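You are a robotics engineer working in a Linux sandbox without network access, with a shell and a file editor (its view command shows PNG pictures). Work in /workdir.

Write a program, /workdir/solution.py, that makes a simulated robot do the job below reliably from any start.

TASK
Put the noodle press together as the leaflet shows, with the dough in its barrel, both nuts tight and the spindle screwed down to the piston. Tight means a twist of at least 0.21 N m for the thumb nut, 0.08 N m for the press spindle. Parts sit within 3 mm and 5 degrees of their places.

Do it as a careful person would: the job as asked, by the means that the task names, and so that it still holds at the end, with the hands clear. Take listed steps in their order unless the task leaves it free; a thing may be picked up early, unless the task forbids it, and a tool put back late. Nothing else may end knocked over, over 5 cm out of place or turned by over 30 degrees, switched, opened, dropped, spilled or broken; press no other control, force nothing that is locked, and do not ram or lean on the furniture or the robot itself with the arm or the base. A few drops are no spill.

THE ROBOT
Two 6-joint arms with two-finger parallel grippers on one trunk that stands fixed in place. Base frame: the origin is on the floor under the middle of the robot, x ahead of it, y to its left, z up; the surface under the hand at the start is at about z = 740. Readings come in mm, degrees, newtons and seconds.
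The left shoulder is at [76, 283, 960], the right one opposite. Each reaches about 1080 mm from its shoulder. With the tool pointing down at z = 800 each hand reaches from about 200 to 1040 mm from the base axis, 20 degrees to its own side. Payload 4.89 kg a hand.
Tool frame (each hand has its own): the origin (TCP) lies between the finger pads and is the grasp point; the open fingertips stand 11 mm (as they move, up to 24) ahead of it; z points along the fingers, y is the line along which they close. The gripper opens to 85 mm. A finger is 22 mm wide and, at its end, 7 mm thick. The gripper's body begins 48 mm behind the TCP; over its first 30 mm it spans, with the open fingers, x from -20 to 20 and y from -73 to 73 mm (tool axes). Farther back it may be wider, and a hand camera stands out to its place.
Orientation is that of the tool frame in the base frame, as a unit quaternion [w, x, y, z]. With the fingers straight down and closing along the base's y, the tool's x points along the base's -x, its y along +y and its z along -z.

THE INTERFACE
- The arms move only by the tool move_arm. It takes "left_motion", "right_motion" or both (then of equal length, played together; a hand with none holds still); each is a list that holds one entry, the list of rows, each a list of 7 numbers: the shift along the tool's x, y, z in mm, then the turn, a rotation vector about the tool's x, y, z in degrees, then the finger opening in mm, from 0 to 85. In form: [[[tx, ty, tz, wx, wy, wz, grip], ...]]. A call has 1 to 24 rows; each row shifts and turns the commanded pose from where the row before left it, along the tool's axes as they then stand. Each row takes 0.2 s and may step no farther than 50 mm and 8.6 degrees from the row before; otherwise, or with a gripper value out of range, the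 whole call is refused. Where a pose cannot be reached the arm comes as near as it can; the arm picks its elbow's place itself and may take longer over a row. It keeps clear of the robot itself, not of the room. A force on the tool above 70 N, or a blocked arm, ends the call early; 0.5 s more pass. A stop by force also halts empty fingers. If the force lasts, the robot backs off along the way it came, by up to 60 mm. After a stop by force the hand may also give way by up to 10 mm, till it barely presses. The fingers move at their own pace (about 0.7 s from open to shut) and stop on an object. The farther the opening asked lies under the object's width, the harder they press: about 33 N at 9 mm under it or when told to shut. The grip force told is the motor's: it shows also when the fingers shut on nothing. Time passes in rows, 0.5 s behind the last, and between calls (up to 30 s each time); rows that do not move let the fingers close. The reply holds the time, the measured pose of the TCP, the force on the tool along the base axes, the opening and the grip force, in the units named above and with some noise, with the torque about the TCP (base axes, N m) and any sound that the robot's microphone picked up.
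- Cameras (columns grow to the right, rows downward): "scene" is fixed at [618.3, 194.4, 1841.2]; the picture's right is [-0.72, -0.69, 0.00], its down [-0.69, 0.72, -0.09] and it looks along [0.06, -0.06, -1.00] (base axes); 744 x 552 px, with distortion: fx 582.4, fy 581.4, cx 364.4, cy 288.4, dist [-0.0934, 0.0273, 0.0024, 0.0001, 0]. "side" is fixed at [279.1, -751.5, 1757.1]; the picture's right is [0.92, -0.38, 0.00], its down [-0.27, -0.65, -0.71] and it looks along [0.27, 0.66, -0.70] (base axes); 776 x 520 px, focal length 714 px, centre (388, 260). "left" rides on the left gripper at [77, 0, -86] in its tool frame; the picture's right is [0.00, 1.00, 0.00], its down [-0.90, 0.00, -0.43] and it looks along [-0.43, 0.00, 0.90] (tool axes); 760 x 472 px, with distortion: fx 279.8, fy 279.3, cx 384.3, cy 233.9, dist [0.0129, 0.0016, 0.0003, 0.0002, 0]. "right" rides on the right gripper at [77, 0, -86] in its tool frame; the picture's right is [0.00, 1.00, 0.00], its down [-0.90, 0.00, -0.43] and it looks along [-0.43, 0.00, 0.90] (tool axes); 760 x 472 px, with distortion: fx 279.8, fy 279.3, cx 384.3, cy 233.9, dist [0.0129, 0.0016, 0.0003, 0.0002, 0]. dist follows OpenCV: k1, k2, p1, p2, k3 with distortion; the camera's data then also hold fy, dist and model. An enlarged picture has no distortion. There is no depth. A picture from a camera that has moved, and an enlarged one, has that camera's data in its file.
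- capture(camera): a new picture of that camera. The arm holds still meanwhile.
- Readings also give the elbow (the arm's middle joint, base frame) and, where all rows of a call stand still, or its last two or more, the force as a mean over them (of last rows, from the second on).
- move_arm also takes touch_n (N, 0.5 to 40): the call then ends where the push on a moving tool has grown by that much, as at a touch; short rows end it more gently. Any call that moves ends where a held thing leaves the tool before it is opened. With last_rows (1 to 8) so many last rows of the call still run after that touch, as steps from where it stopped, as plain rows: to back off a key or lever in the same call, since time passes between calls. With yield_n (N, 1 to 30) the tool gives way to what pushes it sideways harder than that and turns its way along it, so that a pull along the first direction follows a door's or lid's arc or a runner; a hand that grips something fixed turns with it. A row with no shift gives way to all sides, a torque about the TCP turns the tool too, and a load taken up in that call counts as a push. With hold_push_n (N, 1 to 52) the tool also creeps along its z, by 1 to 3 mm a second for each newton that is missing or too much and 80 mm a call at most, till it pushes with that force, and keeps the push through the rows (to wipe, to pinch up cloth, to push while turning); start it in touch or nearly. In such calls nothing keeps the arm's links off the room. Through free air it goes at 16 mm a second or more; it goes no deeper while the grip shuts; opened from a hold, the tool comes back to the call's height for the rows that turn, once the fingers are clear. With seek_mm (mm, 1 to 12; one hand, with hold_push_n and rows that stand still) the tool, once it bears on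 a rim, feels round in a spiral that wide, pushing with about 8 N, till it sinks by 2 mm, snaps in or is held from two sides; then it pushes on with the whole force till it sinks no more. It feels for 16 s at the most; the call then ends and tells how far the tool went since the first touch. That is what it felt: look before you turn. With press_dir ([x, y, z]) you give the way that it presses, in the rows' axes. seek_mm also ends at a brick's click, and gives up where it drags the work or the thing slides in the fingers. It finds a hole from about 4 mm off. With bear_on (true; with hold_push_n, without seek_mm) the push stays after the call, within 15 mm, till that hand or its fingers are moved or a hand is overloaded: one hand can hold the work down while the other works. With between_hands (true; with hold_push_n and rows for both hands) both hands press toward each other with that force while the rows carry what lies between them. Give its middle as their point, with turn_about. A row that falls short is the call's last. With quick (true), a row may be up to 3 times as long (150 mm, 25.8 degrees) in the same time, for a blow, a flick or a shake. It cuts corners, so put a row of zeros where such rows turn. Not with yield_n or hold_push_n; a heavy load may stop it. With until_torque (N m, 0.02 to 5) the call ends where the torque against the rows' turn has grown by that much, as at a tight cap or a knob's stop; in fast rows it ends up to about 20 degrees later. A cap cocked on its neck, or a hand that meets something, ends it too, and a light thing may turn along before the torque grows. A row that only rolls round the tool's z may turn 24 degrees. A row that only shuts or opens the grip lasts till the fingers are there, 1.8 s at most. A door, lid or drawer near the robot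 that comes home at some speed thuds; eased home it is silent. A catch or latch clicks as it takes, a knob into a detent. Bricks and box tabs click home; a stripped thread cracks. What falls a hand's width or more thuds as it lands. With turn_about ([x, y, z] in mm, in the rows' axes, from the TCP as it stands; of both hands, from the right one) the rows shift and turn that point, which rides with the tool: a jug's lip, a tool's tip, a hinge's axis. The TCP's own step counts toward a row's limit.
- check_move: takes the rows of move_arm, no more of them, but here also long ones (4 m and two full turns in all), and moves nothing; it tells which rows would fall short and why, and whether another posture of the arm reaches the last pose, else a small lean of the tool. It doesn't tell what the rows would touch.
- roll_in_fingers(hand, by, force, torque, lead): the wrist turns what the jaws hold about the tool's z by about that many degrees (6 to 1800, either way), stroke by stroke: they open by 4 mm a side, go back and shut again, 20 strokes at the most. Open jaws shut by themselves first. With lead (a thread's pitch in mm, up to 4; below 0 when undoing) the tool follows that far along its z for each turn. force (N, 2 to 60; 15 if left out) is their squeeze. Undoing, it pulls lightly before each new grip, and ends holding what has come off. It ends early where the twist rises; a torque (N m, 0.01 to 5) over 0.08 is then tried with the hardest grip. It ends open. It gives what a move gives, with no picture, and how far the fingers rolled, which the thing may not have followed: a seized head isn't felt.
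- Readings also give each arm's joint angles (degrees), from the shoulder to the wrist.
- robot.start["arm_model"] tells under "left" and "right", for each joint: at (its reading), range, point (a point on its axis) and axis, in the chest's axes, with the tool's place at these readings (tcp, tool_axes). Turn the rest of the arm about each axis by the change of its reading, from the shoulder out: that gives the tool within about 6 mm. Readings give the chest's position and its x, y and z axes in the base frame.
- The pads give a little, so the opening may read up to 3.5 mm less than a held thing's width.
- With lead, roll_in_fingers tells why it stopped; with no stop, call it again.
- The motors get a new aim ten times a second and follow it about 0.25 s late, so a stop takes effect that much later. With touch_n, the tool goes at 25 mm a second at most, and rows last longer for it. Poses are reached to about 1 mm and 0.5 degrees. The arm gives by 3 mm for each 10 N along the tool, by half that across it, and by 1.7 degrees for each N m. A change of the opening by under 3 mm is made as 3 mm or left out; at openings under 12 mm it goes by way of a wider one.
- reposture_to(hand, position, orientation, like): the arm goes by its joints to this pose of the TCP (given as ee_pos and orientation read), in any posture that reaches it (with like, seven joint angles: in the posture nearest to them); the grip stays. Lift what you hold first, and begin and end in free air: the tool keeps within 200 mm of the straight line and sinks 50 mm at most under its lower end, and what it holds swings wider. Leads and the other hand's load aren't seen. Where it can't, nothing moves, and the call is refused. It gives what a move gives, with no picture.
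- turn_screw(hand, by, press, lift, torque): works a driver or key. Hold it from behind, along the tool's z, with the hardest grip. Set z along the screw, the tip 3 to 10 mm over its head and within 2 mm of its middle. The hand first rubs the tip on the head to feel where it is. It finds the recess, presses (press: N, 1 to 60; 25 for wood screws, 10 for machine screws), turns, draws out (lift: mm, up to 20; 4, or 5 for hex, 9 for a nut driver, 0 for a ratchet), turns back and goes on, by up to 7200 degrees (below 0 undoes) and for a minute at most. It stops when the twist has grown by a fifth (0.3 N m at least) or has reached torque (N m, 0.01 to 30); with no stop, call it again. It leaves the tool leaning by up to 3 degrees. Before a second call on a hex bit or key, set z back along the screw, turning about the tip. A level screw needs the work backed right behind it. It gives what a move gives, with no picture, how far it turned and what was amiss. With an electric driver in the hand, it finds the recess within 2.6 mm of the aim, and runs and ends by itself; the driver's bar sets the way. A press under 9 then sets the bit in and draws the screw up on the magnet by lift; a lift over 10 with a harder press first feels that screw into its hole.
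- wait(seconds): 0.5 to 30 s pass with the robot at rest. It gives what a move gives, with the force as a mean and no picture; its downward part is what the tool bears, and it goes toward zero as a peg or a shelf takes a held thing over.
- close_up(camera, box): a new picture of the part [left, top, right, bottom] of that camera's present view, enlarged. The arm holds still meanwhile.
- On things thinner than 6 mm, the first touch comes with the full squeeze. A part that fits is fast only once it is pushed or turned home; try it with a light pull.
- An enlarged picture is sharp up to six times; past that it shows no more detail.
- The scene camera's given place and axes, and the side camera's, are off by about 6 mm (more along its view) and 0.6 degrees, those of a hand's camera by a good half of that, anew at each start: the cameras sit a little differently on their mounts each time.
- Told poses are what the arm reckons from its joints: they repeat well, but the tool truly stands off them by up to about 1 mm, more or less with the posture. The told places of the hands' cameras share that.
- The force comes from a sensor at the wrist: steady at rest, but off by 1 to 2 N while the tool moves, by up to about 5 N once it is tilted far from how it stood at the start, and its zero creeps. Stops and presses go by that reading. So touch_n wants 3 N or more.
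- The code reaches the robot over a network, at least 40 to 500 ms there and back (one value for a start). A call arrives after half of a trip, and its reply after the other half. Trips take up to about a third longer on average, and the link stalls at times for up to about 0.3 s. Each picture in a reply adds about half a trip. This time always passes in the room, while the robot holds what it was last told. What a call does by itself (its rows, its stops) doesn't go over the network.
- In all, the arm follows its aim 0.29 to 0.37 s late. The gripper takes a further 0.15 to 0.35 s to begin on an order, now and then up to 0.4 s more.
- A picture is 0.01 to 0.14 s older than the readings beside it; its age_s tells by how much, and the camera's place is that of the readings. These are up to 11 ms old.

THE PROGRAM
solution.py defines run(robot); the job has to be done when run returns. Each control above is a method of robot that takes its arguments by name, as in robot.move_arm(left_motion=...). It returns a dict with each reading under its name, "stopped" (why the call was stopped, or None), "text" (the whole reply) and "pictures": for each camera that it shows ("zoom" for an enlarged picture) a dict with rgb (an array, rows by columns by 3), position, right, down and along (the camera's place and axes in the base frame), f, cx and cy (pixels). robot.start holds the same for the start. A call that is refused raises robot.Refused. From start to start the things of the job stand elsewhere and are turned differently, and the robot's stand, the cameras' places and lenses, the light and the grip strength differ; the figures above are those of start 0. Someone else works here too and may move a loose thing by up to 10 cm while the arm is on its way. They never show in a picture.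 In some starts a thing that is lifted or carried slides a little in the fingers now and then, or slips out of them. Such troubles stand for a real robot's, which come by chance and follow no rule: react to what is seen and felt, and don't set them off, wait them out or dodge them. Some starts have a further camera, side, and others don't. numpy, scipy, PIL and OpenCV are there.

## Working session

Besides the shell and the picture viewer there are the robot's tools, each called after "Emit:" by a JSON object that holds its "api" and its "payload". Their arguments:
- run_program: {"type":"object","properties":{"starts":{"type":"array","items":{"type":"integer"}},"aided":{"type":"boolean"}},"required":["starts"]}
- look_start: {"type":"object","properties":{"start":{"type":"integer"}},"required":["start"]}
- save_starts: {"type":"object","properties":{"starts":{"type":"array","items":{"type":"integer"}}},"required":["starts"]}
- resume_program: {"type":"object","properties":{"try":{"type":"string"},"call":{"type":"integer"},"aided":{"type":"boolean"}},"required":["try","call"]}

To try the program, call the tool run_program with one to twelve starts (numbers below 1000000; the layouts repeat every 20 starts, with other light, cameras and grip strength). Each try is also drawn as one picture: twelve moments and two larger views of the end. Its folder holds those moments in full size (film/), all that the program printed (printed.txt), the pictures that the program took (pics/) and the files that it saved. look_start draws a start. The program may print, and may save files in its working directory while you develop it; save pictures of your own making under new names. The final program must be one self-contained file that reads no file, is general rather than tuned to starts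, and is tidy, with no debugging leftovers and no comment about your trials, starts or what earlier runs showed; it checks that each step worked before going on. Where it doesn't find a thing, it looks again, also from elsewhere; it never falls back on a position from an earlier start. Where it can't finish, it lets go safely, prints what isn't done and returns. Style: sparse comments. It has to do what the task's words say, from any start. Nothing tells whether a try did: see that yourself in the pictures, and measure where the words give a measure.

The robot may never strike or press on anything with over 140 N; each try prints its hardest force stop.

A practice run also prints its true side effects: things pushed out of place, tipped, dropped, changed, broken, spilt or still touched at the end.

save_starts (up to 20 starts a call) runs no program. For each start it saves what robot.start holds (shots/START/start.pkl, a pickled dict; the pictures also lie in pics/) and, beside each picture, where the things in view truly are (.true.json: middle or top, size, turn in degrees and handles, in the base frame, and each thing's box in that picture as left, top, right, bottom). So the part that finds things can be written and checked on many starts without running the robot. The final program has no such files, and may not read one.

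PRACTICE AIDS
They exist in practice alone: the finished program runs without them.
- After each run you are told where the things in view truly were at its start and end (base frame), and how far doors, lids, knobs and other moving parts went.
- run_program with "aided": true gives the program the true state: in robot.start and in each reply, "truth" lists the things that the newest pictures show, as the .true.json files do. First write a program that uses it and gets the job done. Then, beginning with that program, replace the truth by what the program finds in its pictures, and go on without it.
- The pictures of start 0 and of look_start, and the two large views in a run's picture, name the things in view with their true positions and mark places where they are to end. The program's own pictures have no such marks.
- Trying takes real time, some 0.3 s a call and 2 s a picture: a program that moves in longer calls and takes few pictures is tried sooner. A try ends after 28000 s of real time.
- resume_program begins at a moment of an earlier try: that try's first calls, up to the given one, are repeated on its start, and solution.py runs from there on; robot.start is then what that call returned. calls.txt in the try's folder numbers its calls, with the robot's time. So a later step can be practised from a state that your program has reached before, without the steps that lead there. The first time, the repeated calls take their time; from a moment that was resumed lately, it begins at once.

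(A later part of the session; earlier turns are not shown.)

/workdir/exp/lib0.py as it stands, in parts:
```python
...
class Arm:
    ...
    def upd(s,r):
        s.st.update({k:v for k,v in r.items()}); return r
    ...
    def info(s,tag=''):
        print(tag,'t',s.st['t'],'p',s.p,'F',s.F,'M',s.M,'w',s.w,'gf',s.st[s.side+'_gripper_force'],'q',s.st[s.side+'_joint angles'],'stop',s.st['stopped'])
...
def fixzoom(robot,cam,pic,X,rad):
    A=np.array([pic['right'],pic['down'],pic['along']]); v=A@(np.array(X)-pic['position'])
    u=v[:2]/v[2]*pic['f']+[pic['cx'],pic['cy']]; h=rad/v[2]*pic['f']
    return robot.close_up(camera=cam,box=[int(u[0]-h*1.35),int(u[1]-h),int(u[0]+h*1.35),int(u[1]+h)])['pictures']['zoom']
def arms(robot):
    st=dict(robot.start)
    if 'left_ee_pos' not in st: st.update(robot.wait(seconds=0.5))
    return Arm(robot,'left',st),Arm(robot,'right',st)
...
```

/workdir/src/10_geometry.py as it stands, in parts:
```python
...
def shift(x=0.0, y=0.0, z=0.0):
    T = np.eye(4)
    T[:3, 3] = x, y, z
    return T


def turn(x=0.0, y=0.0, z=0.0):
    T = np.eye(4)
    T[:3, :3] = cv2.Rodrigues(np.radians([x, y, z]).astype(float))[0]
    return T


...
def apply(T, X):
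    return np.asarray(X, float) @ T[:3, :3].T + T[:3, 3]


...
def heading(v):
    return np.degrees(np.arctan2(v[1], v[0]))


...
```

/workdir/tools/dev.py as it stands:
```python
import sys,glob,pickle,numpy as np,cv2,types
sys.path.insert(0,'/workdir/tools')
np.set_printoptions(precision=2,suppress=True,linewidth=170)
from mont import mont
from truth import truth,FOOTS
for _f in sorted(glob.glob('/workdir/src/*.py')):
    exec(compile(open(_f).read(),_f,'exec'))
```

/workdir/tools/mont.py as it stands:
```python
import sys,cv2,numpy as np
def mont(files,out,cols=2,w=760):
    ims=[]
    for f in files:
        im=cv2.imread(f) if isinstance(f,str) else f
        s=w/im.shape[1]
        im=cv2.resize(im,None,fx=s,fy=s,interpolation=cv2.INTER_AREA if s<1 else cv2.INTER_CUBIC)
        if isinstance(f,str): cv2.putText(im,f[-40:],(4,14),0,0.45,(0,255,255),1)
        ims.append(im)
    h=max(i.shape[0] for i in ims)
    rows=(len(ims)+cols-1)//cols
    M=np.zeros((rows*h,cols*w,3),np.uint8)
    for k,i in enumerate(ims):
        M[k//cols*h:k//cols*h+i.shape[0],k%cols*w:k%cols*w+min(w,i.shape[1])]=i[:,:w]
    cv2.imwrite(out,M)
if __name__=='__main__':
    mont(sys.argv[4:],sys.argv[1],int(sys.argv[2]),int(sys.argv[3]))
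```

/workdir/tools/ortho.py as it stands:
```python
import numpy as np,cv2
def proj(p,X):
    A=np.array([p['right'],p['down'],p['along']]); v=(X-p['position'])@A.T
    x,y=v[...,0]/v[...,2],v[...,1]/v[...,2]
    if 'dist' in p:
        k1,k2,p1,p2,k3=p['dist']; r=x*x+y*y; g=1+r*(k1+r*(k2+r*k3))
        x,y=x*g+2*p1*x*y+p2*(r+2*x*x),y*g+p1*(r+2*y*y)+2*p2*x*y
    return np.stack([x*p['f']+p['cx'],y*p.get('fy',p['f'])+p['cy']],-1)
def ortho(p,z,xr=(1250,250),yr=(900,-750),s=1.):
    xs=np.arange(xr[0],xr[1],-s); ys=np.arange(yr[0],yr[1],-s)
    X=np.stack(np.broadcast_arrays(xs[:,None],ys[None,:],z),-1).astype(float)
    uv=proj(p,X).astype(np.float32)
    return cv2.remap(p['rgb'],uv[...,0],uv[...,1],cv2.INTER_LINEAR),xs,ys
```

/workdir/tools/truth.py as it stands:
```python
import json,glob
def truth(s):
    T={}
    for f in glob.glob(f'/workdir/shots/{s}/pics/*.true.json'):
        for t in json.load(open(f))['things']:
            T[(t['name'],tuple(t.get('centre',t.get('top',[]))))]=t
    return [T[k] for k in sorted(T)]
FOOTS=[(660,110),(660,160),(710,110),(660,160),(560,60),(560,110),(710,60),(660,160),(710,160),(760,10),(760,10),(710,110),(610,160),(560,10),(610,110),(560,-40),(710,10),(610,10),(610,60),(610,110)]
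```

View /workdir/view/a.png

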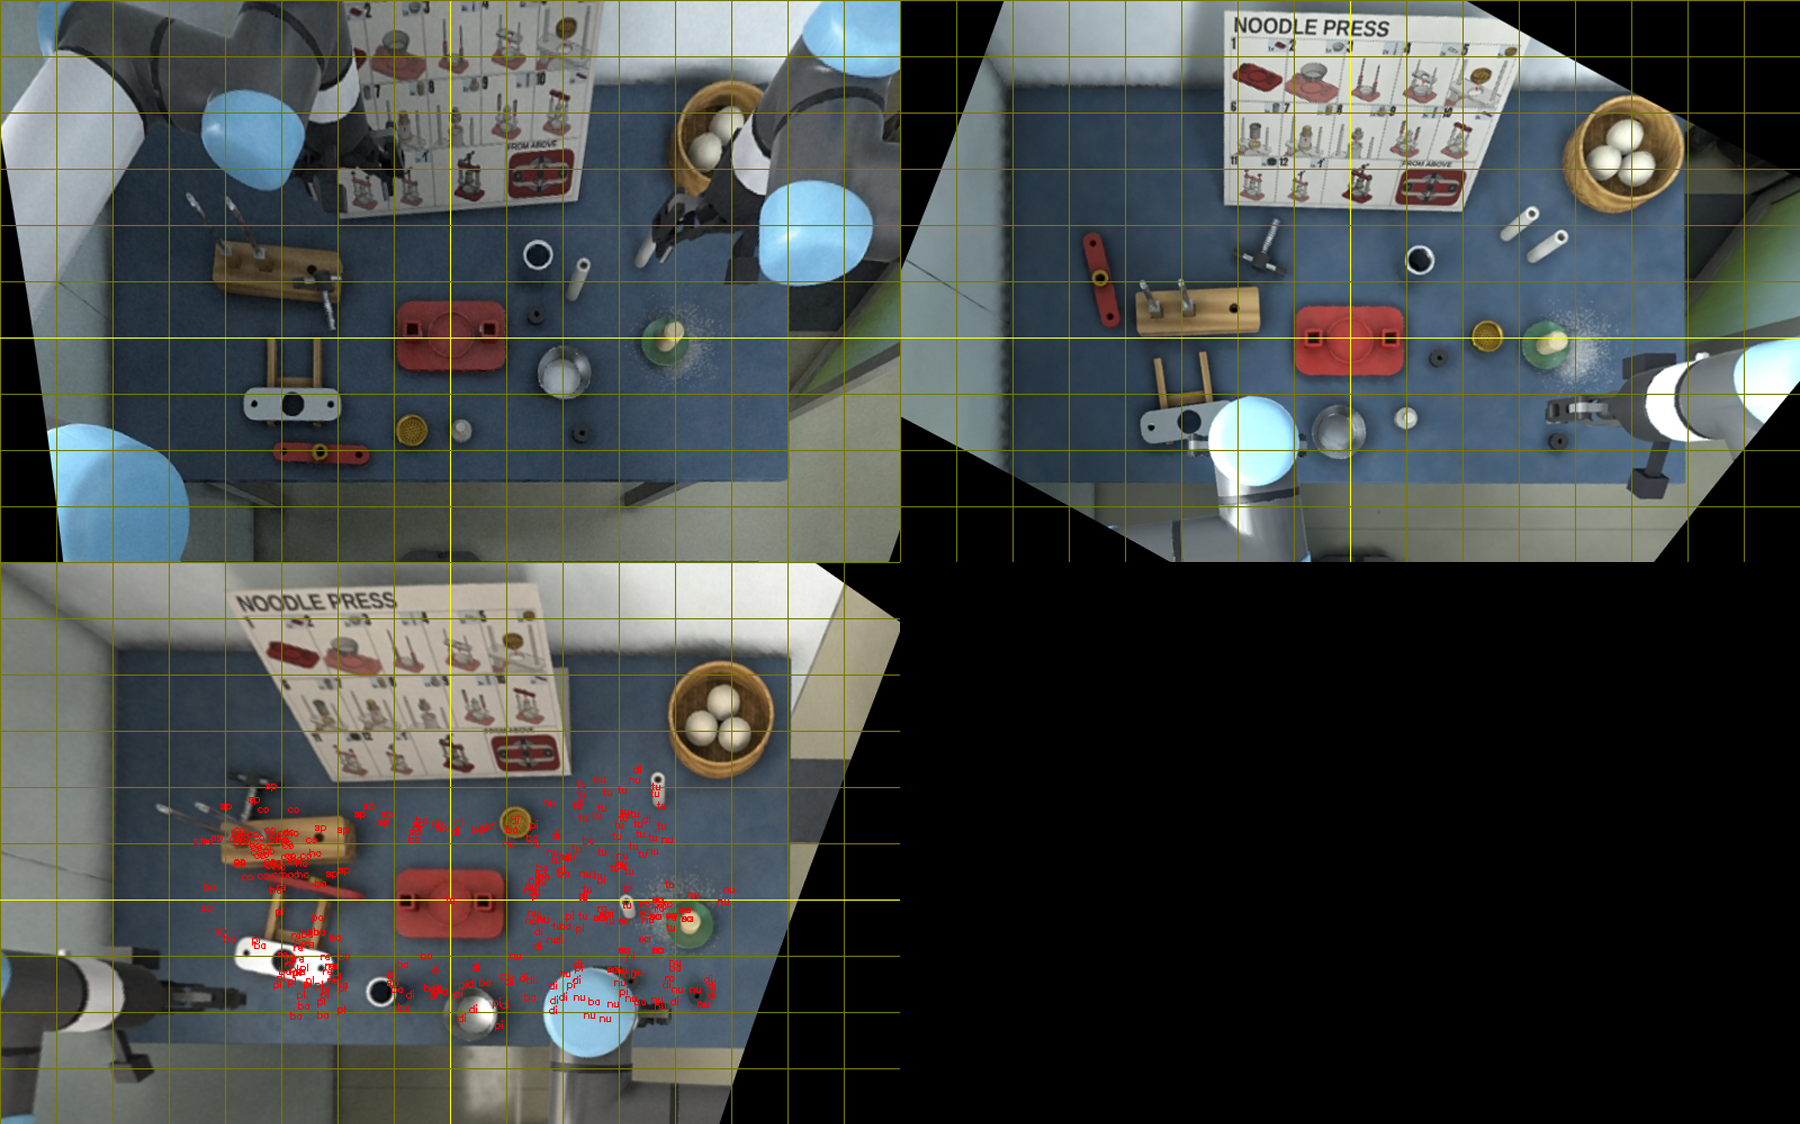

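```bash
cd /workdir
cat > src/30_arm.py <<'EOF'


# ---------------------------------------------------------------- the arms' geometry

DOWN = np.diag([-1.0, 1.0, -1.0, 1.0])
INWARD = {"left": -1, "right": 1}
UPPER_ARM, FOREARM, WRIST_SIDE, WRIST_LINK, TOOL_LENGTH = 425.0, 392.0, 134.0, 100.0, 242.0


def arm_base(side):
    return np.array([60.0, -420.0 * INWARD[side], 960.0])


def posture(side, T):
    """Swing, shoulder, elbow, pitch, tilt and roll that put the tool at T, or None out of reach."""
    wrist = T[:3, 3] - TOOL_LENGTH * T[:3, 2] - arm_base(side)
    out = np.hypot(*wrist[:2])
    if out < WRIST_SIDE + 30:
        return None
    swing = heading(wrist) - INWARD[side] * np.degrees(np.arcsin(WRIST_SIDE / out))
    M = turn(z=-swing) @ T @ DOWN
    pitch, tilt, roll = np.arctan2(M[0, 2], M[2, 2]), -np.arcsin(M[1, 2].clip(-1, 1)), np.arctan2(M[1, 0], M[1, 1])
    ahead = np.sqrt(out ** 2 - WRIST_SIDE ** 2) - WRIST_LINK * np.cos(pitch)
    above = wrist[2] + WRIST_LINK * np.sin(pitch)
    elbow = np.arccos(np.clip((ahead ** 2 + above ** 2 - UPPER_ARM ** 2 - FOREARM ** 2)
                              / (2 * UPPER_ARM * FOREARM), -1, 1))
    shoulder = np.arctan2(ahead, above) - np.arctan2(FOREARM * np.sin(elbow), UPPER_ARM + FOREARM * np.cos(elbow))
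    q = np.r_[swing, np.degrees([shoulder, elbow, pitch, tilt, roll])]
    fine = (abs(swing) < 120 and -85 < q[1] < 105 and 18 < q[2] < 152 and -40 < q[1] + q[2] - q[3] < 255
            and abs(q[4]) < 70 and abs(q[5]) < 173)
    return q if fine else None


def joint_frames(side, q):
    """Frames at the shoulder, the elbow, the end of the forearm, the wrist and the tool."""
    shoulder = shift(*arm_base(side)) @ turn(z=q[0]) @ turn(y=q[1])
    elbow = shoulder @ shift(z=UPPER_ARM) @ turn(y=q[2])
    forearm = elbow @ shift(z=FOREARM) @ turn(y=q[3] - q[1] - q[2])
    wrist = forearm @ shift(WRIST_LINK, INWARD[side] * WRIST_SIDE) @ turn(x=q[4]) @ turn(z=q[5]) @ DOWN
    return shoulder, elbow, forearm, wrist, wrist @ shift(z=TOOL_LENGTH)


def ball_row(frame, start, end, radius):
    count = int(norm(np.subtract(end, start)) / 35) + 2
    return np.c_[np.linspace(start, end, count), np.full(count, radius), np.full(count, frame)]


# Balls that wrap the links of the right arm: centre, radius and the joint frame they ride on.
LINK_BALLS = np.vstack([
    ball_row(0, (0, 0, 0), (0, 160, 0), 66), ball_row(0, (0, 138, 0), (0, 138, 425), 55),
    ball_row(1, (0, 25, 0), (0, 150, 0), 63), ball_row(1, (0, 7, 0), (0, 7, 392), 45),
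    ball_row(2, (0, -12, 0), (0, 134, 0), 46), ball_row(2, (-18, 134, 0), (100, 134, 0), 46),
    ball_row(3, (0, 0, -20), (0, 0, 115), 46)])


def link_balls(side, q):
    frames = np.array(joint_frames(side, q))[LINK_BALLS[:, 4].astype(int)]
    centres = np.einsum("nij,nj->ni", frames[:, :3, :3], LINK_BALLS[:, :3] * [1, INWARD[side], 1])
    return centres + frames[:, :3, 3], LINK_BALLS[:, 3]


def fingertip(opening):
    return np.sqrt(57.15 ** 2 - (opening / 2 - 4.9) ** 2) - 32.9


def gripper_boxes(opening):
    """Lower and upper corners of the boxes that make up half a gripper (y > 0), in the tool frame."""
    y, z = opening / 2, fingertip(opening)
    boxes = np.array([
        [-11, y, z - 7, 11, y + 7.5, z], [-11, y, z - 40, 11, y + 14, z - 6],
        [-13.5, y, z - 45, 13.5, y + 24, z - 33], [-19.5, 0.8 * y, z - 58, 19.5, y + 32, z - 40],
        [-20, 0.5 * y, -50, 20, 0.65 * y + 46, z - 56], [-20, 0, -95, 20, 0.25 * y + 63, -48],
        [-38, 0, -150, 38, 43, -76], [-56, 0, -125, 0, 22, -78], [30, 0, -122, 102, 14, -78]])
    boxes[boxes[:, 1] == 0, 1] = -1
    return boxes[:, :3], boxes[:, 3:]
EOF
cat > /tmp/a.py <<'EOF'
import sys; sys.path.insert(0,'/workdir/tools')
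from dev import *
from ortho import *
for p in pickle.load(open('/workdir/runs/011_start18/pics.pkl','rb'))+pickle.load(open('/workdir/runs/005_start11/pics.pkl','rb'))[::5]:
    T=np.eye(4);T[:3,:3]=p['R'];T[:3,3]=p['p']; sd=p.get('side','right'); q=posture(sd,T); print(q,p['st'][sd+'_joint angles'] if 'st' in p else '',np.abs(joint_frames(sd,q)[-1]-T).max())
print(posture('left',shift(220,300,1060)@DOWN),posture('right',shift(220,-300,1060)@DOWN))
EOF
python3 /tmp/a.py
cat exp/lib0.py - > solution.py <<'EOF'
def run(robot):
    L,R=arms(robot); D={'start':{k:v for k,v in robot.start.items()},'pics':[],'truth':[]}
    def add(tag,r,a=None):
        p=dict(list(r['pictures'].values())[0]); p['tag']=tag
        p['st']={k:v for k,v in L.st.items() if k not in('pictures','truth','text','arm_model')}
        D['pics'].append(p); D['truth']+=r.get('truth',[]); return p
    def rows(a,p,n=14):
        d=a.R.T@(np.array(p)-a.p)/n; return [[[*map(float,d),0,0,0,85]]*n]
    if abs(L.p[0]*10)%3<1:
        for cam in('side','scene'):
            for a in(L,R):
                try:
                    p=dict(fixzoom(robot,cam,robot.start['pictures'][cam],a.p+[-20,0,70],120)); p['tag']='hand'; p['st']={k:v for k,v in L.st.items() if k not in('pictures','truth','text','arm_model')}; D['pics'].append(p)
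                except Exception as e: print(e)
    L.upd(robot.move_arm(left_motion=rows(L,[220,300,1060]),right_motion=rows(R,[220,-300,1060]))); L.info(); R.info()
    p=add('scene',robot.capture(camera='scene'))
    h,w=p['rgb'].shape[:2]
    for i in range(3):
        for j in range(3):
            add('tile',robot.close_up(camera='scene',box=[max(0,w*i//3-6),max(0,h*j//3-5),min(w,w*(i+1)//3+6),min(h,h*(j+1)//3+5)]))
    for q in D['pics']+list(D['start']['pictures'].values()): q['rgb']=cv2.imencode('.png',np.asarray(q['rgb']))[1]
    pickle.dump(D,open('survey.pkl','wb'))
EOF
df -h /workdir
```

```text
[-25.96  18.1  121.33 -53.96  11.16   8.24] [26.0, 18.1, 0.0, 121.4, 193.6, 101.2, 8.3] 4.263256414560601e-14
[-25.96  20.46 122.15 -54.17  11.46   8.18] [26.0, 20.4, 0.0, 122.2, 196.7, 101.4, 8.2] 2.2737367544323206e-13
[-27.92  10.05 127.97 -53.96  12.81   9.87] [27.9, 10.1, 0.0, 128.0, 192.1, 102.7, 9.8] 2.2737367544323206e-13
[-21.51  20.83  68.45  -0.14  -0.09   1.47] [21.5, 20.8, 0.0, 68.4, 89.4, 89.9, 1.5] 3.552713678800501e-14
[-21.44  21.83  79.6   -0.25  -0.03  91.49] [21.5, 21.9, 0.0, 79.6, 101.7, 90.0, 91.5] 1.1368683772161603e-13
[ 34.58  55.49  32.69   0.16  -0.2  -94.68] [34.6, 55.6, 0.0, 32.4, 87.8, 90.2, 94.7] 2.8421709430404007e-13
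[28.9  48.84 55.66  0.11 -0.   31.2 ] [28.9, 48.8, 0.0, 55.7, 104.4, 90.1, -31.2] 1.1368683772161603e-13
Filesystem      Size  Used Avail Use% Mounted on
/dev/vda        252G  1.8G   80G   3% /
Traceback (most recent call last):
  File "/tmp/a.py", line 5, in <module>
    T=np.eye(4);T[:3,:3]=p['R'];T[:3,3]=p['p']; sd=p.get('side','right'); q=posture(sd,T); print(q,p['st'][sd+'_joint angles'] if 'st' in p else '',np.abs(joint_frames(sd,q)[-1]-T).max())
                                                                                                                                                           ~~~~~~~~~~~~^^^^^^
  File "/workdir/src/30_arm.py", line 36, in joint_frames
    shoulder = shift(*arm_base(side)) @ turn(z=q[0]) @ turn(y=q[1])
                                               ~^^^
TypeError: 'NoneType' object is not subscriptable
```

Emit:
{"api": "run_program", "payload": {"starts": [20,21,22,23,24,25,26,27,28,29], "aided": true}}

```text
start 20: the program ran to its end; ended at 5 s after 15 calls; force stops 0; side effects: none; picture: runs/012_start20/film.png
truly, at the start (base frame, mm): steel dish middle [797.0, 94.0, 755.0], turned 168.0 degrees; column middle [746.0, 455.0, 847.0], turned -100.0 degrees; spacer tube middle [848.0, -122.0, 787.0], turned -63.0 degrees; column middle [737.0, 401.0, 847.0], turned -100.0 degrees; spacer tube middle [632.0, -126.0, 787.0], turned -78.0 degrees; cradle plate middle [509.0, 416.0, 760.0], turned -119.0 degrees; bridge bar middle [683.0, 539.0, 751.0], turned 7.0 degrees; brass die middle [713.0, -89.0, 750.0], turned -158.0 degrees; barrel middle [488.0, -30.0, 771.0], turned 128.0 degrees; dough roll middle [654.0, -276.0, 769.0], turned -123.0 degrees; piston middle [794.0, -41.0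, 758.0], turned 38.0 degrees; thumb nut middle [590.0, -70.0, 748.0], turned -113.0 degrees; thumb nut middle [485.0, -211.0, 748.0], turned 57.0 degrees; press spindle middle [813.0, 272.0, 754.0], turned -172.0 degrees; plate rest middle [546.0, 395.0, 748.0], turned -119.0 degrees; column holder middle [734.0, 386.0, 759.0], turned -100.0 degrees
truly, at the end (base frame, mm): steel dish middle [797.0, 94.0, 755.0], turned 168.0 degrees; column middle [746.0, 455.0, 847.0], turned -100.0 degrees; spacer tube middle [848.0, -122.0, 787.0], turned -63.0 degrees; column middle [737.0, 401.0, 847.0], turned -100.0 degrees; spacer tube middle [632.0, -126.0, 787.0], turned -78.0 degrees; cradle plate middle [509.0, 416.0, 760.0], turned -119.0 degrees; bridge bar middle [683.0, 539.0, 751.0], turned 7.0 degrees; brass die middle [713.0, -89.0, 750.0], turned -158.0 degrees; barrel middle [488.0, -30.0, 771.0], turned 128.0 degrees; dough roll middle [654.0, -276.0, 769.0], turned -123.0 degrees; piston middle [794.0, -41.0, 758.0], turned 38.0 degrees; thumb nut middle [590.0, -70.0, 748.0], turned -113.0 degrees; thumb nut middle [485.0, -211.0, 748.0], turned 57.0 degrees; press spindle middle [813.0, 272.0, 754.0], turned -172.0 degrees
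-44 is not a number from 0 to 520
-19 is not a number from 0 to 744
 t 3.9 p [ 219.4  299.1 1059.8] F [ 0.5  0.  -0.2] M [0.01 0.09 0.  ] w 85.1 gf 0.1 q [-4.8, -52.2, 0.0, 130.3, 78.3, 90.0, -4.9] stop None
 t 3.9 p [ 219.4 -300.  1058.4] F [ 0.6  0.  -0.5] M [ 0.01  0.07 -0.02] w 85.1 gf 0.0 q [-5.4, -52.4, 0.0, 130.5, 78.2, 89.9, -5.4] stop None

start 21: the program ran to its end; ended at 7 s after 11 calls; force stops 0; side effects: none; picture: runs/012_start21/film.png
truly, at the start (base frame, mm): steel dish middle [517.0, 16.0, 755.0], turned -146.0 degrees; column middle [822.0, 494.0, 847.0], turned -91.0 degrees; spacer tube middle [812.0, -100.0, 787.0], turned -51.0 degrees; column middle [821.0, 439.0, 847.0], turned -91.0 degrees; spacer tube middle [856.0, -147.0, 787.0], turned -109.0 degrees; cradle plate middle [640.0, 462.0, 760.0], turned -93.0 degrees; bridge bar middle [453.0, 436.0, 751.0], turned -74.0 degrees; brass die middle [536.0, 184.0, 750.0], turned -140.0 degrees; barrel middle [718.0, -2.0, 771.0], turned -88.0 degrees; dough roll middle [631.0, -204.0, 769.0], turned -78.0 degrees; piston middle [631.0, -55.0, 758.0], turned -70.0 degrees; thumb nut middle [501.0, -243.0, 748.0], turned -20.0 degrees; thumb nut middle [658.0, -325.0, 748.0], turned 149.0 degrees; press spindle middle [797.0, 184.0, 754.0], turned -85.0 degrees; plate rest middle [683.0, 460.0, 748.0], turned -93.0 degrees; saucer middle [631.0, -204.0, 746.0], turned -78.0 degrees
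truly, at the end (base frame, mm): steel dish middle [517.0, 16.0, 755.0], turned -146.0 degrees; column middle [822.0, 494.0, 847.0], turned -91.0 degrees; spacer tube middle [812.0, -100.0, 787.0], turned -51.0 degrees; column middle [821.0, 439.0, 847.0], turned -91.0 degrees; spacer tube middle [856.0, -147.0, 787.0], turned -109.0 degrees; cradle plate middle [640.0, 462.0, 760.0], turned -93.0 degrees; bridge bar middle [453.0, 436.0, 751.0], turned -74.0 degrees; brass die middle [536.0, 184.0, 750.0], turned -140.0 degrees; barrel middle [718.0, -2.0, 771.0], turned -88.0 degrees; dough roll middle [631.0, -204.0, 769.0], turned -78.0 degrees; piston middle [631.0, -55.0, 758.0], turned -70.0 degrees; thumb nut middle [501.0, -243.0, 748.0], turned -20.0 degrees; thumb nut middle [658.0, -325.0, 748.0], turned 149.0 degrees; press spindle middle [797.0, 184.0, 754.0], turned -85.0 degrees
 t 3.7 p [ 219.8  299.9 1060. ] F [ 0.1 -0.1  0.5] M [ 0.02  0.01 -0.01] w 85.1 gf 0.1 q [-5.1, -52.2, 0.0, 130.3, 78.3, 90.0, -5.0] stop None
 t 3.7 p [ 220.1 -299.5 1060.1] F [0.4 0.3 1. ] M [-0.05  0.06  0.01] w 85.1 gf 0.1 q [-5.2, -52.1, 0.0, 130.2, 78.2, 89.9, -5.1] stop None

start 22: the program ran to its end; ended at 6 s after 15 calls; force stops 0; side effects: none; picture: runs/012_start22/film.png
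truly, at the start (base frame, mm): steel dish middle [567.0, -116.0, 755.0], turned -160.0 degrees; column middle [790.0, 450.0, 847.0], turned -90.0 degrees; spacer tube middle [663.0, -80.0, 787.0], turned -87.0 degrees; column middle [790.0, 395.0, 847.0], turned -90.0 degrees; spacer tube middle [827.0, -228.0, 787.0], turned -118.0 degrees; cradle plate middle [541.0, 331.0, 760.0], turned -94.0 degrees; bridge bar middle [817.0, 175.0, 751.0], turned 88.0 degrees; brass die middle [825.0, -78.0, 750.0], turned 170.0 degrees; barrel middle [553.0, 148.0, 771.0], turned -88.0 degrees; dough roll middle [621.0, -258.0, 769.0], turned -120.0 degrees; piston middle [746.0, -161.0, 758.0], turned 91.0 degrees; thumb nut middle [736.0, -32.0, 748.0], turned 144.0 degrees; thumb nut middle [522.0, -262.0, 748.0], turned -91.0 degrees; press spindle middle [655.0, 519.0, 754.0], turned 119.0 degrees; saucer middle [621.0, -258.0, 746.0], turned -120.0 degrees; plate rest middle [584.0, 328.0, 748.0], turned -94.0 degrees
truly, at the end (base frame, mm): steel dish middle [567.0, -116.0, 755.0], turned -160.0 degrees; column middle [790.0, 450.0, 847.0], turned -90.0 degrees; spacer tube middle [663.0, -80.0, 787.0], turned -87.0 degrees; column middle [790.0, 395.0, 847.0], turned -90.0 degrees; spacer tube middle [827.0, -228.0, 787.0], turned -118.0 degrees; cradle plate middle [541.0, 331.0, 760.0], turned -94.0 degrees; bridge bar middle [817.0, 175.0, 751.0], turned 88.0 degrees; brass die middle [825.0, -78.0, 750.0], turned 170.0 degrees; barrel middle [553.0, 148.0, 771.0], turned -88.0 degrees; dough roll middle [621.0, -258.0, 769.0], turned -120.0 degrees; piston middle [746.0, -161.0, 758.0], turned 91.0 degrees; thumb nut middle [736.0, -32.0, 748.0], turned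 144.0 degrees; thumb nut middle [522.0, -262.0, 748.0], turned -91.0 degrees; press spindle middle [655.0, 519.0, 754.0], turned 119.0 degrees
-33 is not a number from 0 to 520
 t 4.2 p [ 220.2  300.1 1059.2] F [0.1 0.5 0.3] M [-0.06  0.04  0.01] w 85.0 gf 0.0 q [-5.3, -52.1, 0.0, 130.3, 78.3, 90.0, -5.3] stop None
 t 4.2 p [ 220.2 -300.  1059.2] F [ 0.  -0.1  0.2] M [0.04 0.02 0.  ] w 85.0 gf 0.1 q [-5.2, -52.2, 0.0, 130.3, 78.3, 90.0, -5.2] stop None

start 23: the program ran to its end; ended at 5 s after 15 calls; force stops 0; side effects: none; picture: runs/012_start23/film.png
truly, at the start (base frame, mm): steel dish middle [736.0, -51.0, 755.0], turned -78.0 degrees; column middle [767.0, 462.0, 847.0], turned -90.0 degrees; spacer tube middle [624.0, -124.0, 787.0], turned -93.0 degrees; column middle [767.0, 407.0, 847.0], turned -90.0 degrees; spacer tube middle [817.0, -151.0, 787.0], turned -99.0 degrees; cradle plate middle [491.0, 424.0, 760.0], turned -88.0 degrees; bridge bar middle [584.0, 428.0, 767.0], turned -88.0 degrees; brass die middle [892.0, -175.0, 750.0], turned -93.0 degrees; barrel middle [479.0, -176.0, 771.0], turned -101.0 degrees; dough roll middle [634.0, -232.0, 769.0], turned -61.0 degrees; piston middle [788.0, 99.0, 758.0], turned -136.0 degrees; thumb nut middle [624.0, 18.0, 748.0], turned 179.0 degrees; thumb nut middle [748.0, -199.0, 748.0], turned 88.0 degrees; press spindle middle [647.0, 594.0, 754.0], turned -108.0 degrees; saucer middle [634.0, -232.0, 746.0], turned -61.0 degrees; plate rest middle [534.0, 426.0, 748.0], turned -88.0 degrees
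truly, at the end (base frame, mm): steel dish middle [736.0, -51.0, 755.0], turned -78.0 degrees; column middle [767.0, 462.0, 847.0], turned -90.0 degrees; spacer tube middle [624.0, -124.0, 787.0], turned -93.0 degrees; column middle [767.0, 407.0, 847.0], turned -90.0 degrees; spacer tube middle [817.0, -151.0, 787.0], turned -99.0 degrees; cradle plate middle [491.0, 424.0, 760.0], turned -88.0 degrees; bridge bar middle [584.0, 428.0, 767.0], turned -88.0 degrees; brass die middle [892.0, -175.0, 750.0], turned -93.0 degrees; barrel middle [479.0, -176.0, 771.0], turned -101.0 degrees; dough roll middle [634.0, -232.0, 769.0], turned -61.0 degrees; piston middle [788.0, 99.0, 758.0], turned -136.0 degrees; thumb nut middle [624.0, 18.0, 748.0], turned 179.0 degrees; thumb nut middle [748.0, -199.0, 748.0], turned 88.0 degrees; press spindle middle [647.0, 594.0, 754.0], turned -108.0 degrees
-28 is not a number from 0 to 520
 t 3.9 p [ 219.9  300.1 1060.3] F [ 0.6 -1.  -0.5] M [0.15 0.08 0.01] w 85.3 gf 0.1 q [-5.5, -52.4, 0.0, 130.2, 78.1, 89.9, -5.5] stop None
 t 3.9 p [ 220.5 -298.8 1059.5] F [-0.1  0.7  0. ] M [-0.09 -0.03 -0.01] w 85.3 gf 0.0 q [-4.9, -52.0, 0.0, 130.3, 78.4, 89.9, -4.9] stop None

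start 24: the program ran to its end; ended at 5 s after 11 calls; force stops 0; side effects: none; picture: runs/012_start24/film.png
truly, at the start (base frame, mm): steel dish middle [380.0, -340.0, 755.0], turned -6.0 degrees; column middle [668.0, 443.0, 847.0], turned -104.0 degrees; spacer tube middle [646.0, -209.0, 787.0], turned -101.0 degrees; column middle [655.0, 390.0, 847.0], turned -104.0 degrees; spacer tube middle [691.0, -316.0, 787.0], turned -50.0 degrees; cradle plate middle [423.0, 260.0, 760.0], turned -60.0 degrees; bridge bar middle [504.0, 306.0, 767.0], turned -60.0 degrees; brass die middle [373.0, -39.0, 750.0], turned 26.0 degrees; barrel middle [513.0, -142.0, 771.0], turned -52.0 degrees; dough roll middle [530.0, -333.0, 769.0], turned -94.0 degrees; piston middle [535.0, -224.0, 758.0], turned 5.0 degrees; thumb nut middle [660.0, -42.0, 748.0], turned -45.0 degrees; thumb nut middle [436.0, -242.0, 748.0], turned 103.0 degrees; press spindle middle [699.0, 179.0, 754.0], turned 89.0 degrees; saucer middle [530.0, -333.0, 746.0], turned -94.0 degrees; plate rest middle [460.0, 281.0, 748.0], turned -60.0 degrees
truly, at the end (base frame, mm): steel dish middle [380.0, -340.0, 755.0], turned -6.0 degrees; column middle [668.0, 443.0, 847.0], turned -104.0 degrees; spacer tube middle [646.0, -209.0, 787.0], turned -101.0 degrees; column middle [655.0, 390.0, 847.0], turned -104.0 degrees; spacer tube middle [691.0, -316.0, 787.0], turned -50.0 degrees; cradle plate middle [423.0, 260.0, 760.0], turned -60.0 degrees; bridge bar middle [504.0, 306.0, 767.0], turned -60.0 degrees; brass die middle [373.0, -39.0, 750.0], turned 26.0 degrees; barrel middle [513.0, -142.0, 771.0], turned -52.0 degrees; dough roll middle [530.0, -333.0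, 769.0], turned -94.0 degrees; piston middle [535.0, -224.0, 758.0], turned 5.0 degrees; thumb nut middle [660.0, -42.0, 748.0], turned -45.0 degrees; thumb nut middle [436.0, -242.0, 748.0], turned 103.0 degrees; press spindle middle [699.0, 179.0, 754.0], turned 89.0 degrees; plate rest middle [460.0, 281.0, 748.0], turned -60.0 degrees; saucer middle [530.0, -333.0, 746.0], turned -94.0 degrees
 t 3.5 p [ 220.3  298.6 1059.7] F [ 0.6 -0.1 -0.3] M [ 0.02  0.07 -0.01] w 85.2 gf 0.1 q [-4.9, -52.0, 0.0, 130.2, 78.2, 89.9, -4.8] stop None
 t 3.5 p [ 220.1 -299.9 1059.7] F [0.2 0.3 0.1] M [-0.04  0.02 -0.02] w 85.2 gf 0.2 q [-4.9, -52.2, 0.0, 130.3, 78.3, 90.2, -5.0] stop None

start 25: the program ran to its end; ended at 8 s after 11 calls; force stops 0; side effects: none; picture: runs/012_start25/film.png
truly, at the start (base frame, mm): steel dish middle [412.0, 69.0, 755.0], turned -6.0 degrees; column middle [602.0, 472.0, 847.0], turned -87.0 degrees; spacer tube middle [694.0, -190.0, 787.0], turned -72.0 degrees; column middle [605.0, 417.0, 847.0], turned -87.0 degrees; spacer tube middle [761.0, -257.0, 787.0], turned -70.0 degrees; cradle plate middle [410.0, 341.0, 760.0], turned -75.0 degrees; bridge bar middle [500.0, 365.0, 767.0], turned -75.0 degrees; brass die middle [381.0, -76.0, 750.0], turned -66.0 degrees; barrel middle [666.0, -134.0, 771.0], turned -95.0 degrees; dough roll middle [492.0, -235.0, 769.0], turned -94.0 degrees; piston middle [398.0, -200.0, 758.0], turned -89.0 degrees; thumb nut middle [578.0, -30.0, 748.0], turned -104.0 degrees; thumb nut middle [775.0, -154.0, 748.0], turned 47.0 degrees; press spindle middle [681.0, 174.0, 754.0], turned 145.0 degrees; saucer middle [492.0, -235.0, 746.0], turned -94.0 degrees; plate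 rest middle [452.0, 352.0, 748.0], turned -75.0 degrees
truly, at the end (base frame, mm): steel dish middle [412.0, 69.0, 755.0], turned -6.0 degrees; column middle [602.0, 472.0, 847.0], turned -87.0 degrees; spacer tube middle [694.0, -190.0, 787.0], turned -72.0 degrees; column middle [605.0, 417.0, 847.0], turned -87.0 degrees; spacer tube middle [761.0, -257.0, 787.0], turned -70.0 degrees; cradle plate middle [410.0, 341.0, 760.0], turned -75.0 degrees; bridge bar middle [500.0, 365.0, 767.0], turned -75.0 degrees; brass die middle [381.0, -76.0, 750.0], turned -66.0 degrees; barrel middle [666.0, -134.0, 771.0], turned -95.0 degrees; dough roll middle [492.0, -235.0, 769.0], turned -94.0 degrees; piston middle [398.0, -200.0, 758.0], turned -89.0 degrees; thumb nut middle [578.0, -30.0, 748.0], turned -104.0 degrees; thumb nut middle [775.0, -154.0, 748.0], turned 47.0 degrees; press spindle middle [681.0, 174.0, 754.0], turned 145.0 degrees; plate rest middle [452.0, 352.0, 748.0], turned -75.0 degrees; saucer middle [492.0, -235.0, 746.0], turned -94.0 degrees
 t 3.7 p [ 220.2  299.8 1060.2] F [ 0.8 -0.1 -0.1] M [0.04 0.13 0.  ] w 85.3 gf 0.1 q [-5.1, -52.0, 0.0, 130.2, 78.3, 90.0, -5.1] stop None
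 t 3.7 p [ 220.  -300.3 1060.7] F [-0.4  0.7  0. ] M [-0.09 -0.03 -0.01] w 85.3 gf 0.2 q [-5.4, -52.2, 0.0, 130.1, 78.1, 89.9, -5.4] stop None

start 26: the program ran to its end; ended at 7 s after 15 calls; force stops 0; side effects: none; picture: runs/012_start26/film.png
truly, at the start (base frame, mm): steel dish middle [572.0, -72.0, 755.0], turned 62.0 degrees; column middle [828.0, 412.0, 847.0], turned -89.0 degrees; spacer tube middle [801.0, -165.0, 787.0], turned -123.0 degrees; column middle [829.0, 357.0, 847.0], turned -89.0 degrees; spacer tube middle [878.0, -316.0, 787.0], turned -69.0 degrees; cradle plate middle [567.0, 307.0, 760.0], turned -63.0 degrees; bridge bar middle [630.0, 400.0, 766.0], turned 93.0 degrees; brass die middle [831.0, 50.0, 750.0], turned 18.0 degrees; barrel middle [726.0, -89.0, 771.0], turned -4.0 degrees; dough roll middle [696.0, -210.0, 769.0], turned -106.0 degrees; piston middle [580.0, 161.0, 758.0], turned -142.0 degrees; thumb nut middle [525.0, -228.0, 748.0], turned -22.0 degrees; thumb nut middle [789.0, -245.0, 748.0], turned 117.0 degrees; press spindle middle [913.0, 379.0, 754.0], turned 104.0 degrees; plate rest middle [605.0, 327.0, 748.0], turned -63.0 degrees; saucer middle [696.0, -210.0, 746.0], turned -106.0 degrees
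truly, at the end (base frame, mm): steel dish middle [572.0, -72.0, 755.0], turned 62.0 degrees; column middle [828.0, 412.0, 847.0], turned -89.0 degrees; spacer tube middle [801.0, -165.0, 787.0], turned -123.0 degrees; column middle [829.0, 357.0, 847.0], turned -89.0 degrees; spacer tube middle [878.0, -316.0, 787.0], turned -69.0 degrees; cradle plate middle [567.0, 307.0, 760.0], turned -63.0 degrees; bridge bar middle [630.0, 400.0, 766.0], turned 93.0 degrees; brass die middle [831.0, 50.0, 750.0], turned 18.0 degrees; barrel middle [726.0, -89.0, 771.0], turned -4.0 degrees; dough roll middle [696.0, -210.0, 769.0], turned -106.0 degrees; piston middle [580.0, 161.0, 758.0], turned -142.0 degrees; thumb nut middle [525.0, -228.0, 748.0], turned -22.0 degrees; thumb nut middle [789.0, -245.0, 748.0], turned 117.0 degrees; press spindle middle [913.0, 379.0, 754.0], turned 104.0 degrees
-40 is not a number from 0 to 520
-10 is not a number from 0 to 744
776 is not a number from 0 to 744
 t 4.5 p [ 220.2  300.3 1060. ] F [ 0.2 -0.3  0.7] M [0.05 0.04 0.  ] w 85.1 gf 0.1 q [-5.3, -52.1, 0.0, 130.2, 78.2, 90.0, -5.3] stop None
 t 4.5 p [ 218.9 -299.5 1059.3] F [ 0.4 -0.3  0.5] M [ 0.04  0.07 -0.02] w 85.1 gf 0.2 q [-5.1, -52.3, 0.0, 130.3, 78.2, 89.9, -5.1] stop None

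start 27: the program ran to its end; ended at 6 s after 11 calls; force stops 0; side effects: none; picture: runs/012_start27/film.png
truly, at the start (base frame, mm): steel dish middle [499.0, 179.0, 755.0], turned 114.0 degrees; column middle [728.0, 471.0, 847.0], turned -77.0 degrees; spacer tube middle [823.0, -110.0, 787.0], turned -69.0 degrees; column middle [740.0, 417.0, 847.0], turned -77.0 degrees; spacer tube middle [741.0, -183.0, 787.0], turned -90.0 degrees; cradle plate middle [521.0, 460.0, 760.0], turned -92.0 degrees; bridge bar middle [592.0, 553.0, 761.0], turned -98.0 degrees; brass die middle [603.0, 2.0, 750.0], turned 15.0 degrees; barrel middle [539.0, -239.0, 771.0], turned 37.0 degrees; dough roll middle [646.0, -213.0, 769.0], turned -86.0 degrees; piston middle [560.0, -163.0, 758.0], turned 153.0 degrees; thumb nut middle [708.0, -78.0, 748.0], turned 47.0 degrees; thumb nut middle [680.0, -334.0, 748.0], turned -23.0 degrees; press spindle middle [765.0, 607.0, 754.0], turned -50.0 degrees; plate rest middle [564.0, 458.0, 748.0], turned -92.0 degrees; saucer middle [646.0, -213.0, 746.0], turned -86.0 degrees
truly, at the end (base frame, mm): steel dish middle [499.0, 179.0, 755.0], turned 114.0 degrees; column middle [728.0, 471.0, 847.0], turned -77.0 degrees; spacer tube middle [823.0, -110.0, 787.0], turned -69.0 degrees; column middle [740.0, 417.0, 847.0], turned -77.0 degrees; spacer tube middle [741.0, -183.0, 787.0], turned -90.0 degrees; cradle plate middle [521.0, 460.0, 760.0], turned -92.0 degrees; bridge bar middle [592.0, 553.0, 761.0], turned -98.0 degrees; brass die middle [603.0, 2.0, 750.0], turned 15.0 degrees; barrel middle [539.0, -239.0, 771.0], turned 37.0 degrees; dough roll middle [646.0, -213.0, 769.0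], turned -86.0 degrees; piston middle [560.0, -163.0, 758.0], turned 153.0 degrees; thumb nut middle [708.0, -78.0, 748.0], turned 47.0 degrees; thumb nut middle [680.0, -334.0, 748.0], turned -23.0 degrees; press spindle middle [765.0, 607.0, 754.0], turned -50.0 degrees
 t 3.6 p [ 219.8  299.4 1059.2] F [-0.2 -0.8 -0.5] M [0.11 0.   0.  ] w 85.1 gf 0.0 q [-5.0, -52.1, 0.0, 130.3, 78.4, 90.0, -5.0] stop None
 t 3.6 p [ 219.5 -299.6 1060. ] F [-0.1  0.6  0.2] M [-0.08  0.   -0.01] w 85.1 gf 0.0 q [-5.2, -52.3, 0.0, 130.3, 78.2, 89.9, -5.3] stop None

start 28: the program ran to its end; ended at 7 s after 15 calls; force stops 0; side effects: none; picture: runs/012_start28/film.png
truly, at the start (base frame, mm): steel dish middle [549.0, 181.0, 755.0], turned 65.0 degrees; column middle [753.0, 494.0, 847.0], turned -87.0 degrees; spacer tube middle [901.0, -121.0, 787.0], turned -113.0 degrees; column middle [756.0, 439.0, 847.0], turned -87.0 degrees; spacer tube middle [863.0, -168.0, 787.0], turned -99.0 degrees; cradle plate middle [566.0, 439.0, 760.0], turned -81.0 degrees; bridge bar middle [815.0, 594.0, 751.0], turned 13.0 degrees; brass die middle [717.0, -79.0, 750.0], turned 32.0 degrees; barrel middle [835.0, 52.0, 771.0], turned -39.0 degrees; dough roll middle [704.0, -186.0, 769.0], turned -68.0 degrees; piston middle [575.0, 61.0, 758.0], turned -51.0 degrees; thumb nut middle [534.0, -207.0, 748.0], turned -103.0 degrees; thumb nut middle [680.0, 3.0, 748.0], turned 85.0 degrees; press spindle middle [877.0, 305.0, 754.0], turned -22.0 degrees; plate rest middle [609.0, 445.0, 748.0], turned -81.0 degrees; column holder middle [756.0, 424.0, 759.0], turned -87.0 degrees
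truly, at the end (base frame, mm): steel dish middle [549.0, 181.0, 755.0], turned 65.0 degrees; column middle [753.0, 494.0, 847.0], turned -87.0 degrees; spacer tube middle [901.0, -121.0, 787.0], turned -113.0 degrees; column middle [756.0, 439.0, 847.0], turned -87.0 degrees; spacer tube middle [863.0, -168.0, 787.0], turned -99.0 degrees; cradle plate middle [566.0, 439.0, 760.0], turned -81.0 degrees; bridge bar middle [815.0, 594.0, 751.0], turned 13.0 degrees; brass die middle [717.0, -79.0, 750.0], turned 32.0 degrees; barrel middle [835.0, 52.0, 771.0], turned -39.0 degrees; dough roll middle [704.0, -186.0, 769.0], turned -68.0 degrees; piston middle [575.0, 61.0, 758.0], turned -51.0 degrees; thumb nut middle [534.0, -207.0, 748.0], turned -103.0 degrees; thumb nut middle [680.0, 3.0, 748.0], turned 85.0 degrees; press spindle middle [877.0, 305.0, 754.0], turned -22.0 degrees
-9 is not a number from 0 to 520
 t 4.4 p [ 220.2  300.3 1060.3] F [ 0.4 -0.6 -0.4] M [0.09 0.04 0.  ] w 85.2 gf 0.0 q [-5.4, -52.2, 0.0, 130.2, 78.2, 90.0, -5.3] stop None
 t 4.4 p [ 220.1 -299.9 1059.5] F [ 0.4  0.2 -0.2] M [-0.03  0.08  0.  ] w 85.2 gf 0.0 q [-5.4, -52.2, 0.0, 130.3, 78.2, 89.8, -5.4] stop None

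start 29: the program ran to its end; ended at 5 s after 11 calls; force stops 0; side effects: none; picture: runs/012_start29/film.png
truly, at the start (base frame, mm): steel dish middle [566.0, -33.0, 755.0], turned 28.0 degrees; column middle [858.0, 357.0, 847.0], turned -86.0 degrees; spacer tube middle [751.0, -305.0, 787.0], turned -52.0 degrees; column middle [861.0, 302.0, 847.0], turned -86.0 degrees; spacer tube middle [950.0, -354.0, 787.0], turned -65.0 degrees; cradle plate middle [656.0, 291.0, 760.0], turned -101.0 degrees; bridge bar middle [790.0, 241.0, 756.0], turned -101.0 degrees; brass die middle [901.0, -106.0, 750.0], turned 104.0 degrees; barrel middle [602.0, 104.0, 771.0], turned 136.0 degrees; dough roll middle [728.0, -411.0, 769.0], turned -86.0 degrees; piston middle [610.0, -206.0, 758.0], turned 36.0 degrees; thumb nut middle [627.0, -309.0, 748.0], turned 90.0 degrees; thumb nut middle [602.0, -425.0, 748.0], turned 132.0 degrees; press spindle middle [939.0, 359.0, 754.0], turned 77.0 degrees; plate rest middle [698.0, 283.0, 748.0], turned -101.0 degrees; saucer middle [728.0, -411.0, 746.0], turned -86.0 degrees
truly, at the end (base frame, mm): steel dish middle [566.0, -33.0, 755.0], turned 28.0 degrees; column middle [858.0, 357.0, 847.0], turned -86.0 degrees; spacer tube middle [751.0, -305.0, 787.0], turned -52.0 degrees; column middle [861.0, 302.0, 847.0], turned -86.0 degrees; spacer tube middle [950.0, -354.0, 787.0], turned -65.0 degrees; cradle plate middle [656.0, 291.0, 760.0], turned -101.0 degrees; bridge bar middle [790.0, 241.0, 756.0], turned -101.0 degrees; brass die middle [901.0, -106.0, 750.0], turned 104.0 degrees; barrel middle [602.0, 104.0, 771.0], turned 136.0 degrees; dough roll middle [728.0, -411.0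, 769.0], turned -86.0 degrees; piston middle [610.0, -206.0, 758.0], turned 36.0 degrees; thumb nut middle [627.0, -309.0, 748.0], turned 90.0 degrees; thumb nut middle [602.0, -425.0, 748.0], turned 132.0 degrees; press spindle middle [939.0, 359.0, 754.0], turned 77.0 degrees
 t 3.5 p [ 219.8  299.7 1060.3] F [ 0.7 -0.8  0.3] M [0.14 0.09 0.01] w 85.2 gf 0.1 q [-5.1, -52.1, 0.0, 130.2, 78.2, 90.0, -5.1] stop None
 t 3.5 p [ 219.9 -299.9 1060.2] F [0.3 0.  0.6] M [0.01 0.05 0.  ] w 85.2 gf 0.1 q [-5.3, -52.1, 0.0, 130.2, 78.1, 90.0, -5.3] stop None
```

```bash
ls -la --time-style=full-iso /workdir/runs | tail -12
```

```text
drwxr-xr-x  4 agent agent 4096 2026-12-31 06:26:55.225201731 +0000 010_start18
drwxr-xr-x  4 agent agent 4096 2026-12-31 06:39:21.777233220 +0000 011_start18
drwxr-xr-x  4 agent agent 4096 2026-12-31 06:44:02.121245044 +0000 012_start20
drwxr-xr-x  4 agent agent 4096 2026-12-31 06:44:18.593245739 +0000 012_start21
drwxr-xr-x  4 agent agent 4096 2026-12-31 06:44:19.137245762 +0000 012_start22
drwxr-xr-x  4 agent agent 4096 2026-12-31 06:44:03.265245092 +0000 012_start23
drwxr-xr-x  4 agent agent 4096 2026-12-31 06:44:31.189246270 +0000 012_start24
drwxr-xr-x  4 agent agent 4096 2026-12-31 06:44:20.600291853 +0000 012_start25
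drwxr-xr-x  4 agent agent 4096 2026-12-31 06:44:04.113245128 +0000 012_start26
drwxr-xr-x  4 agent agent 4096 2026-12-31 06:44:01.841245032 +0000 012_start27
drwxr-xr-x  4 agent agent 4096 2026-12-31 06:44:21.605245866 +0000 012_start28
drwxr-xr-x  4 agent agent 4096 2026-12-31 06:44:29.697246207 +0000 012_start29
```

```bash
cd /workdir
cat >> tools/dev.py <<'EOF'
def load_survey(s):
    D=pickle.load(open(sorted(glob.glob(f'/workdir/runs/*_start{s}/survey.pkl'))[-1],'rb'))
    for q in D['pics']+list(D['start']['pictures'].values()): q['rgb']=cv2.imdecode(q['rgb'],1)
    return D
def bgr(a,g=1.0): return np.ascontiguousarray(np.clip(np.asarray(a)*g,0,255).astype(np.uint8)[...,::-1])
EOF
cat > /tmp/a.py <<'EOF'
import sys; sys.path.insert(0,'/workdir/tools')
from dev import *
from ortho import *
ims=[]
def draw(p,st):
    im=bgr(p['rgb'],1.5)
    for sd in('left','right'):
        T=np.eye(4);T[:3,:3]=Rotation.from_quat(np.roll(st[sd+'_orientation'],-1)).as_matrix();T[:3,3]=st[sd+'_ee_pos']
        m=np.zeros(im.shape[:2],np.uint8)
        for c,r in zip(*link_balls(sd,posture(sd,T))):
            d=(c-p['position'])@np.array(p['along'])
            if d>100: cv2.circle(m,tuple(proj(p,c).astype(int)),int(r/d*p['f']),1,-1)
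        cv2.drawContours(im,cv2.findContours(m,cv2.RETR_LIST,1)[0],-1,(0,255,255),1)
        for lo,hi in zip(*gripper_boxes(85)):
            for sg in(1,-1):
                X=np.array(list(itertools.product(*zip(lo,hi))))*[1,sg,1]
                cv2.polylines(im,[cv2.convexHull(proj(p,apply(T,X)).astype(np.int32))],True,(0,255,0),1)
    return im
for s in (20,22,23,26,28):
    D=load_survey(s)
    ims+=[draw(p,p['st']) for p in D['pics'] if p['tag']=='hand'][:1]
D=load_survey(24); ims.append(draw(D['start']['pictures']['side'],D['start']))
mont(ims,'/workdir/view/a.png',3,660)
mont([bgr([p for p in load_survey(s)['pics'] if p['tag']=='scene'][0]['rgb']) for s in range(20,30)],'/workdir/view/b.png',4,500)
EOF
python3 /tmp/a.py
```

```text
(no output)
```

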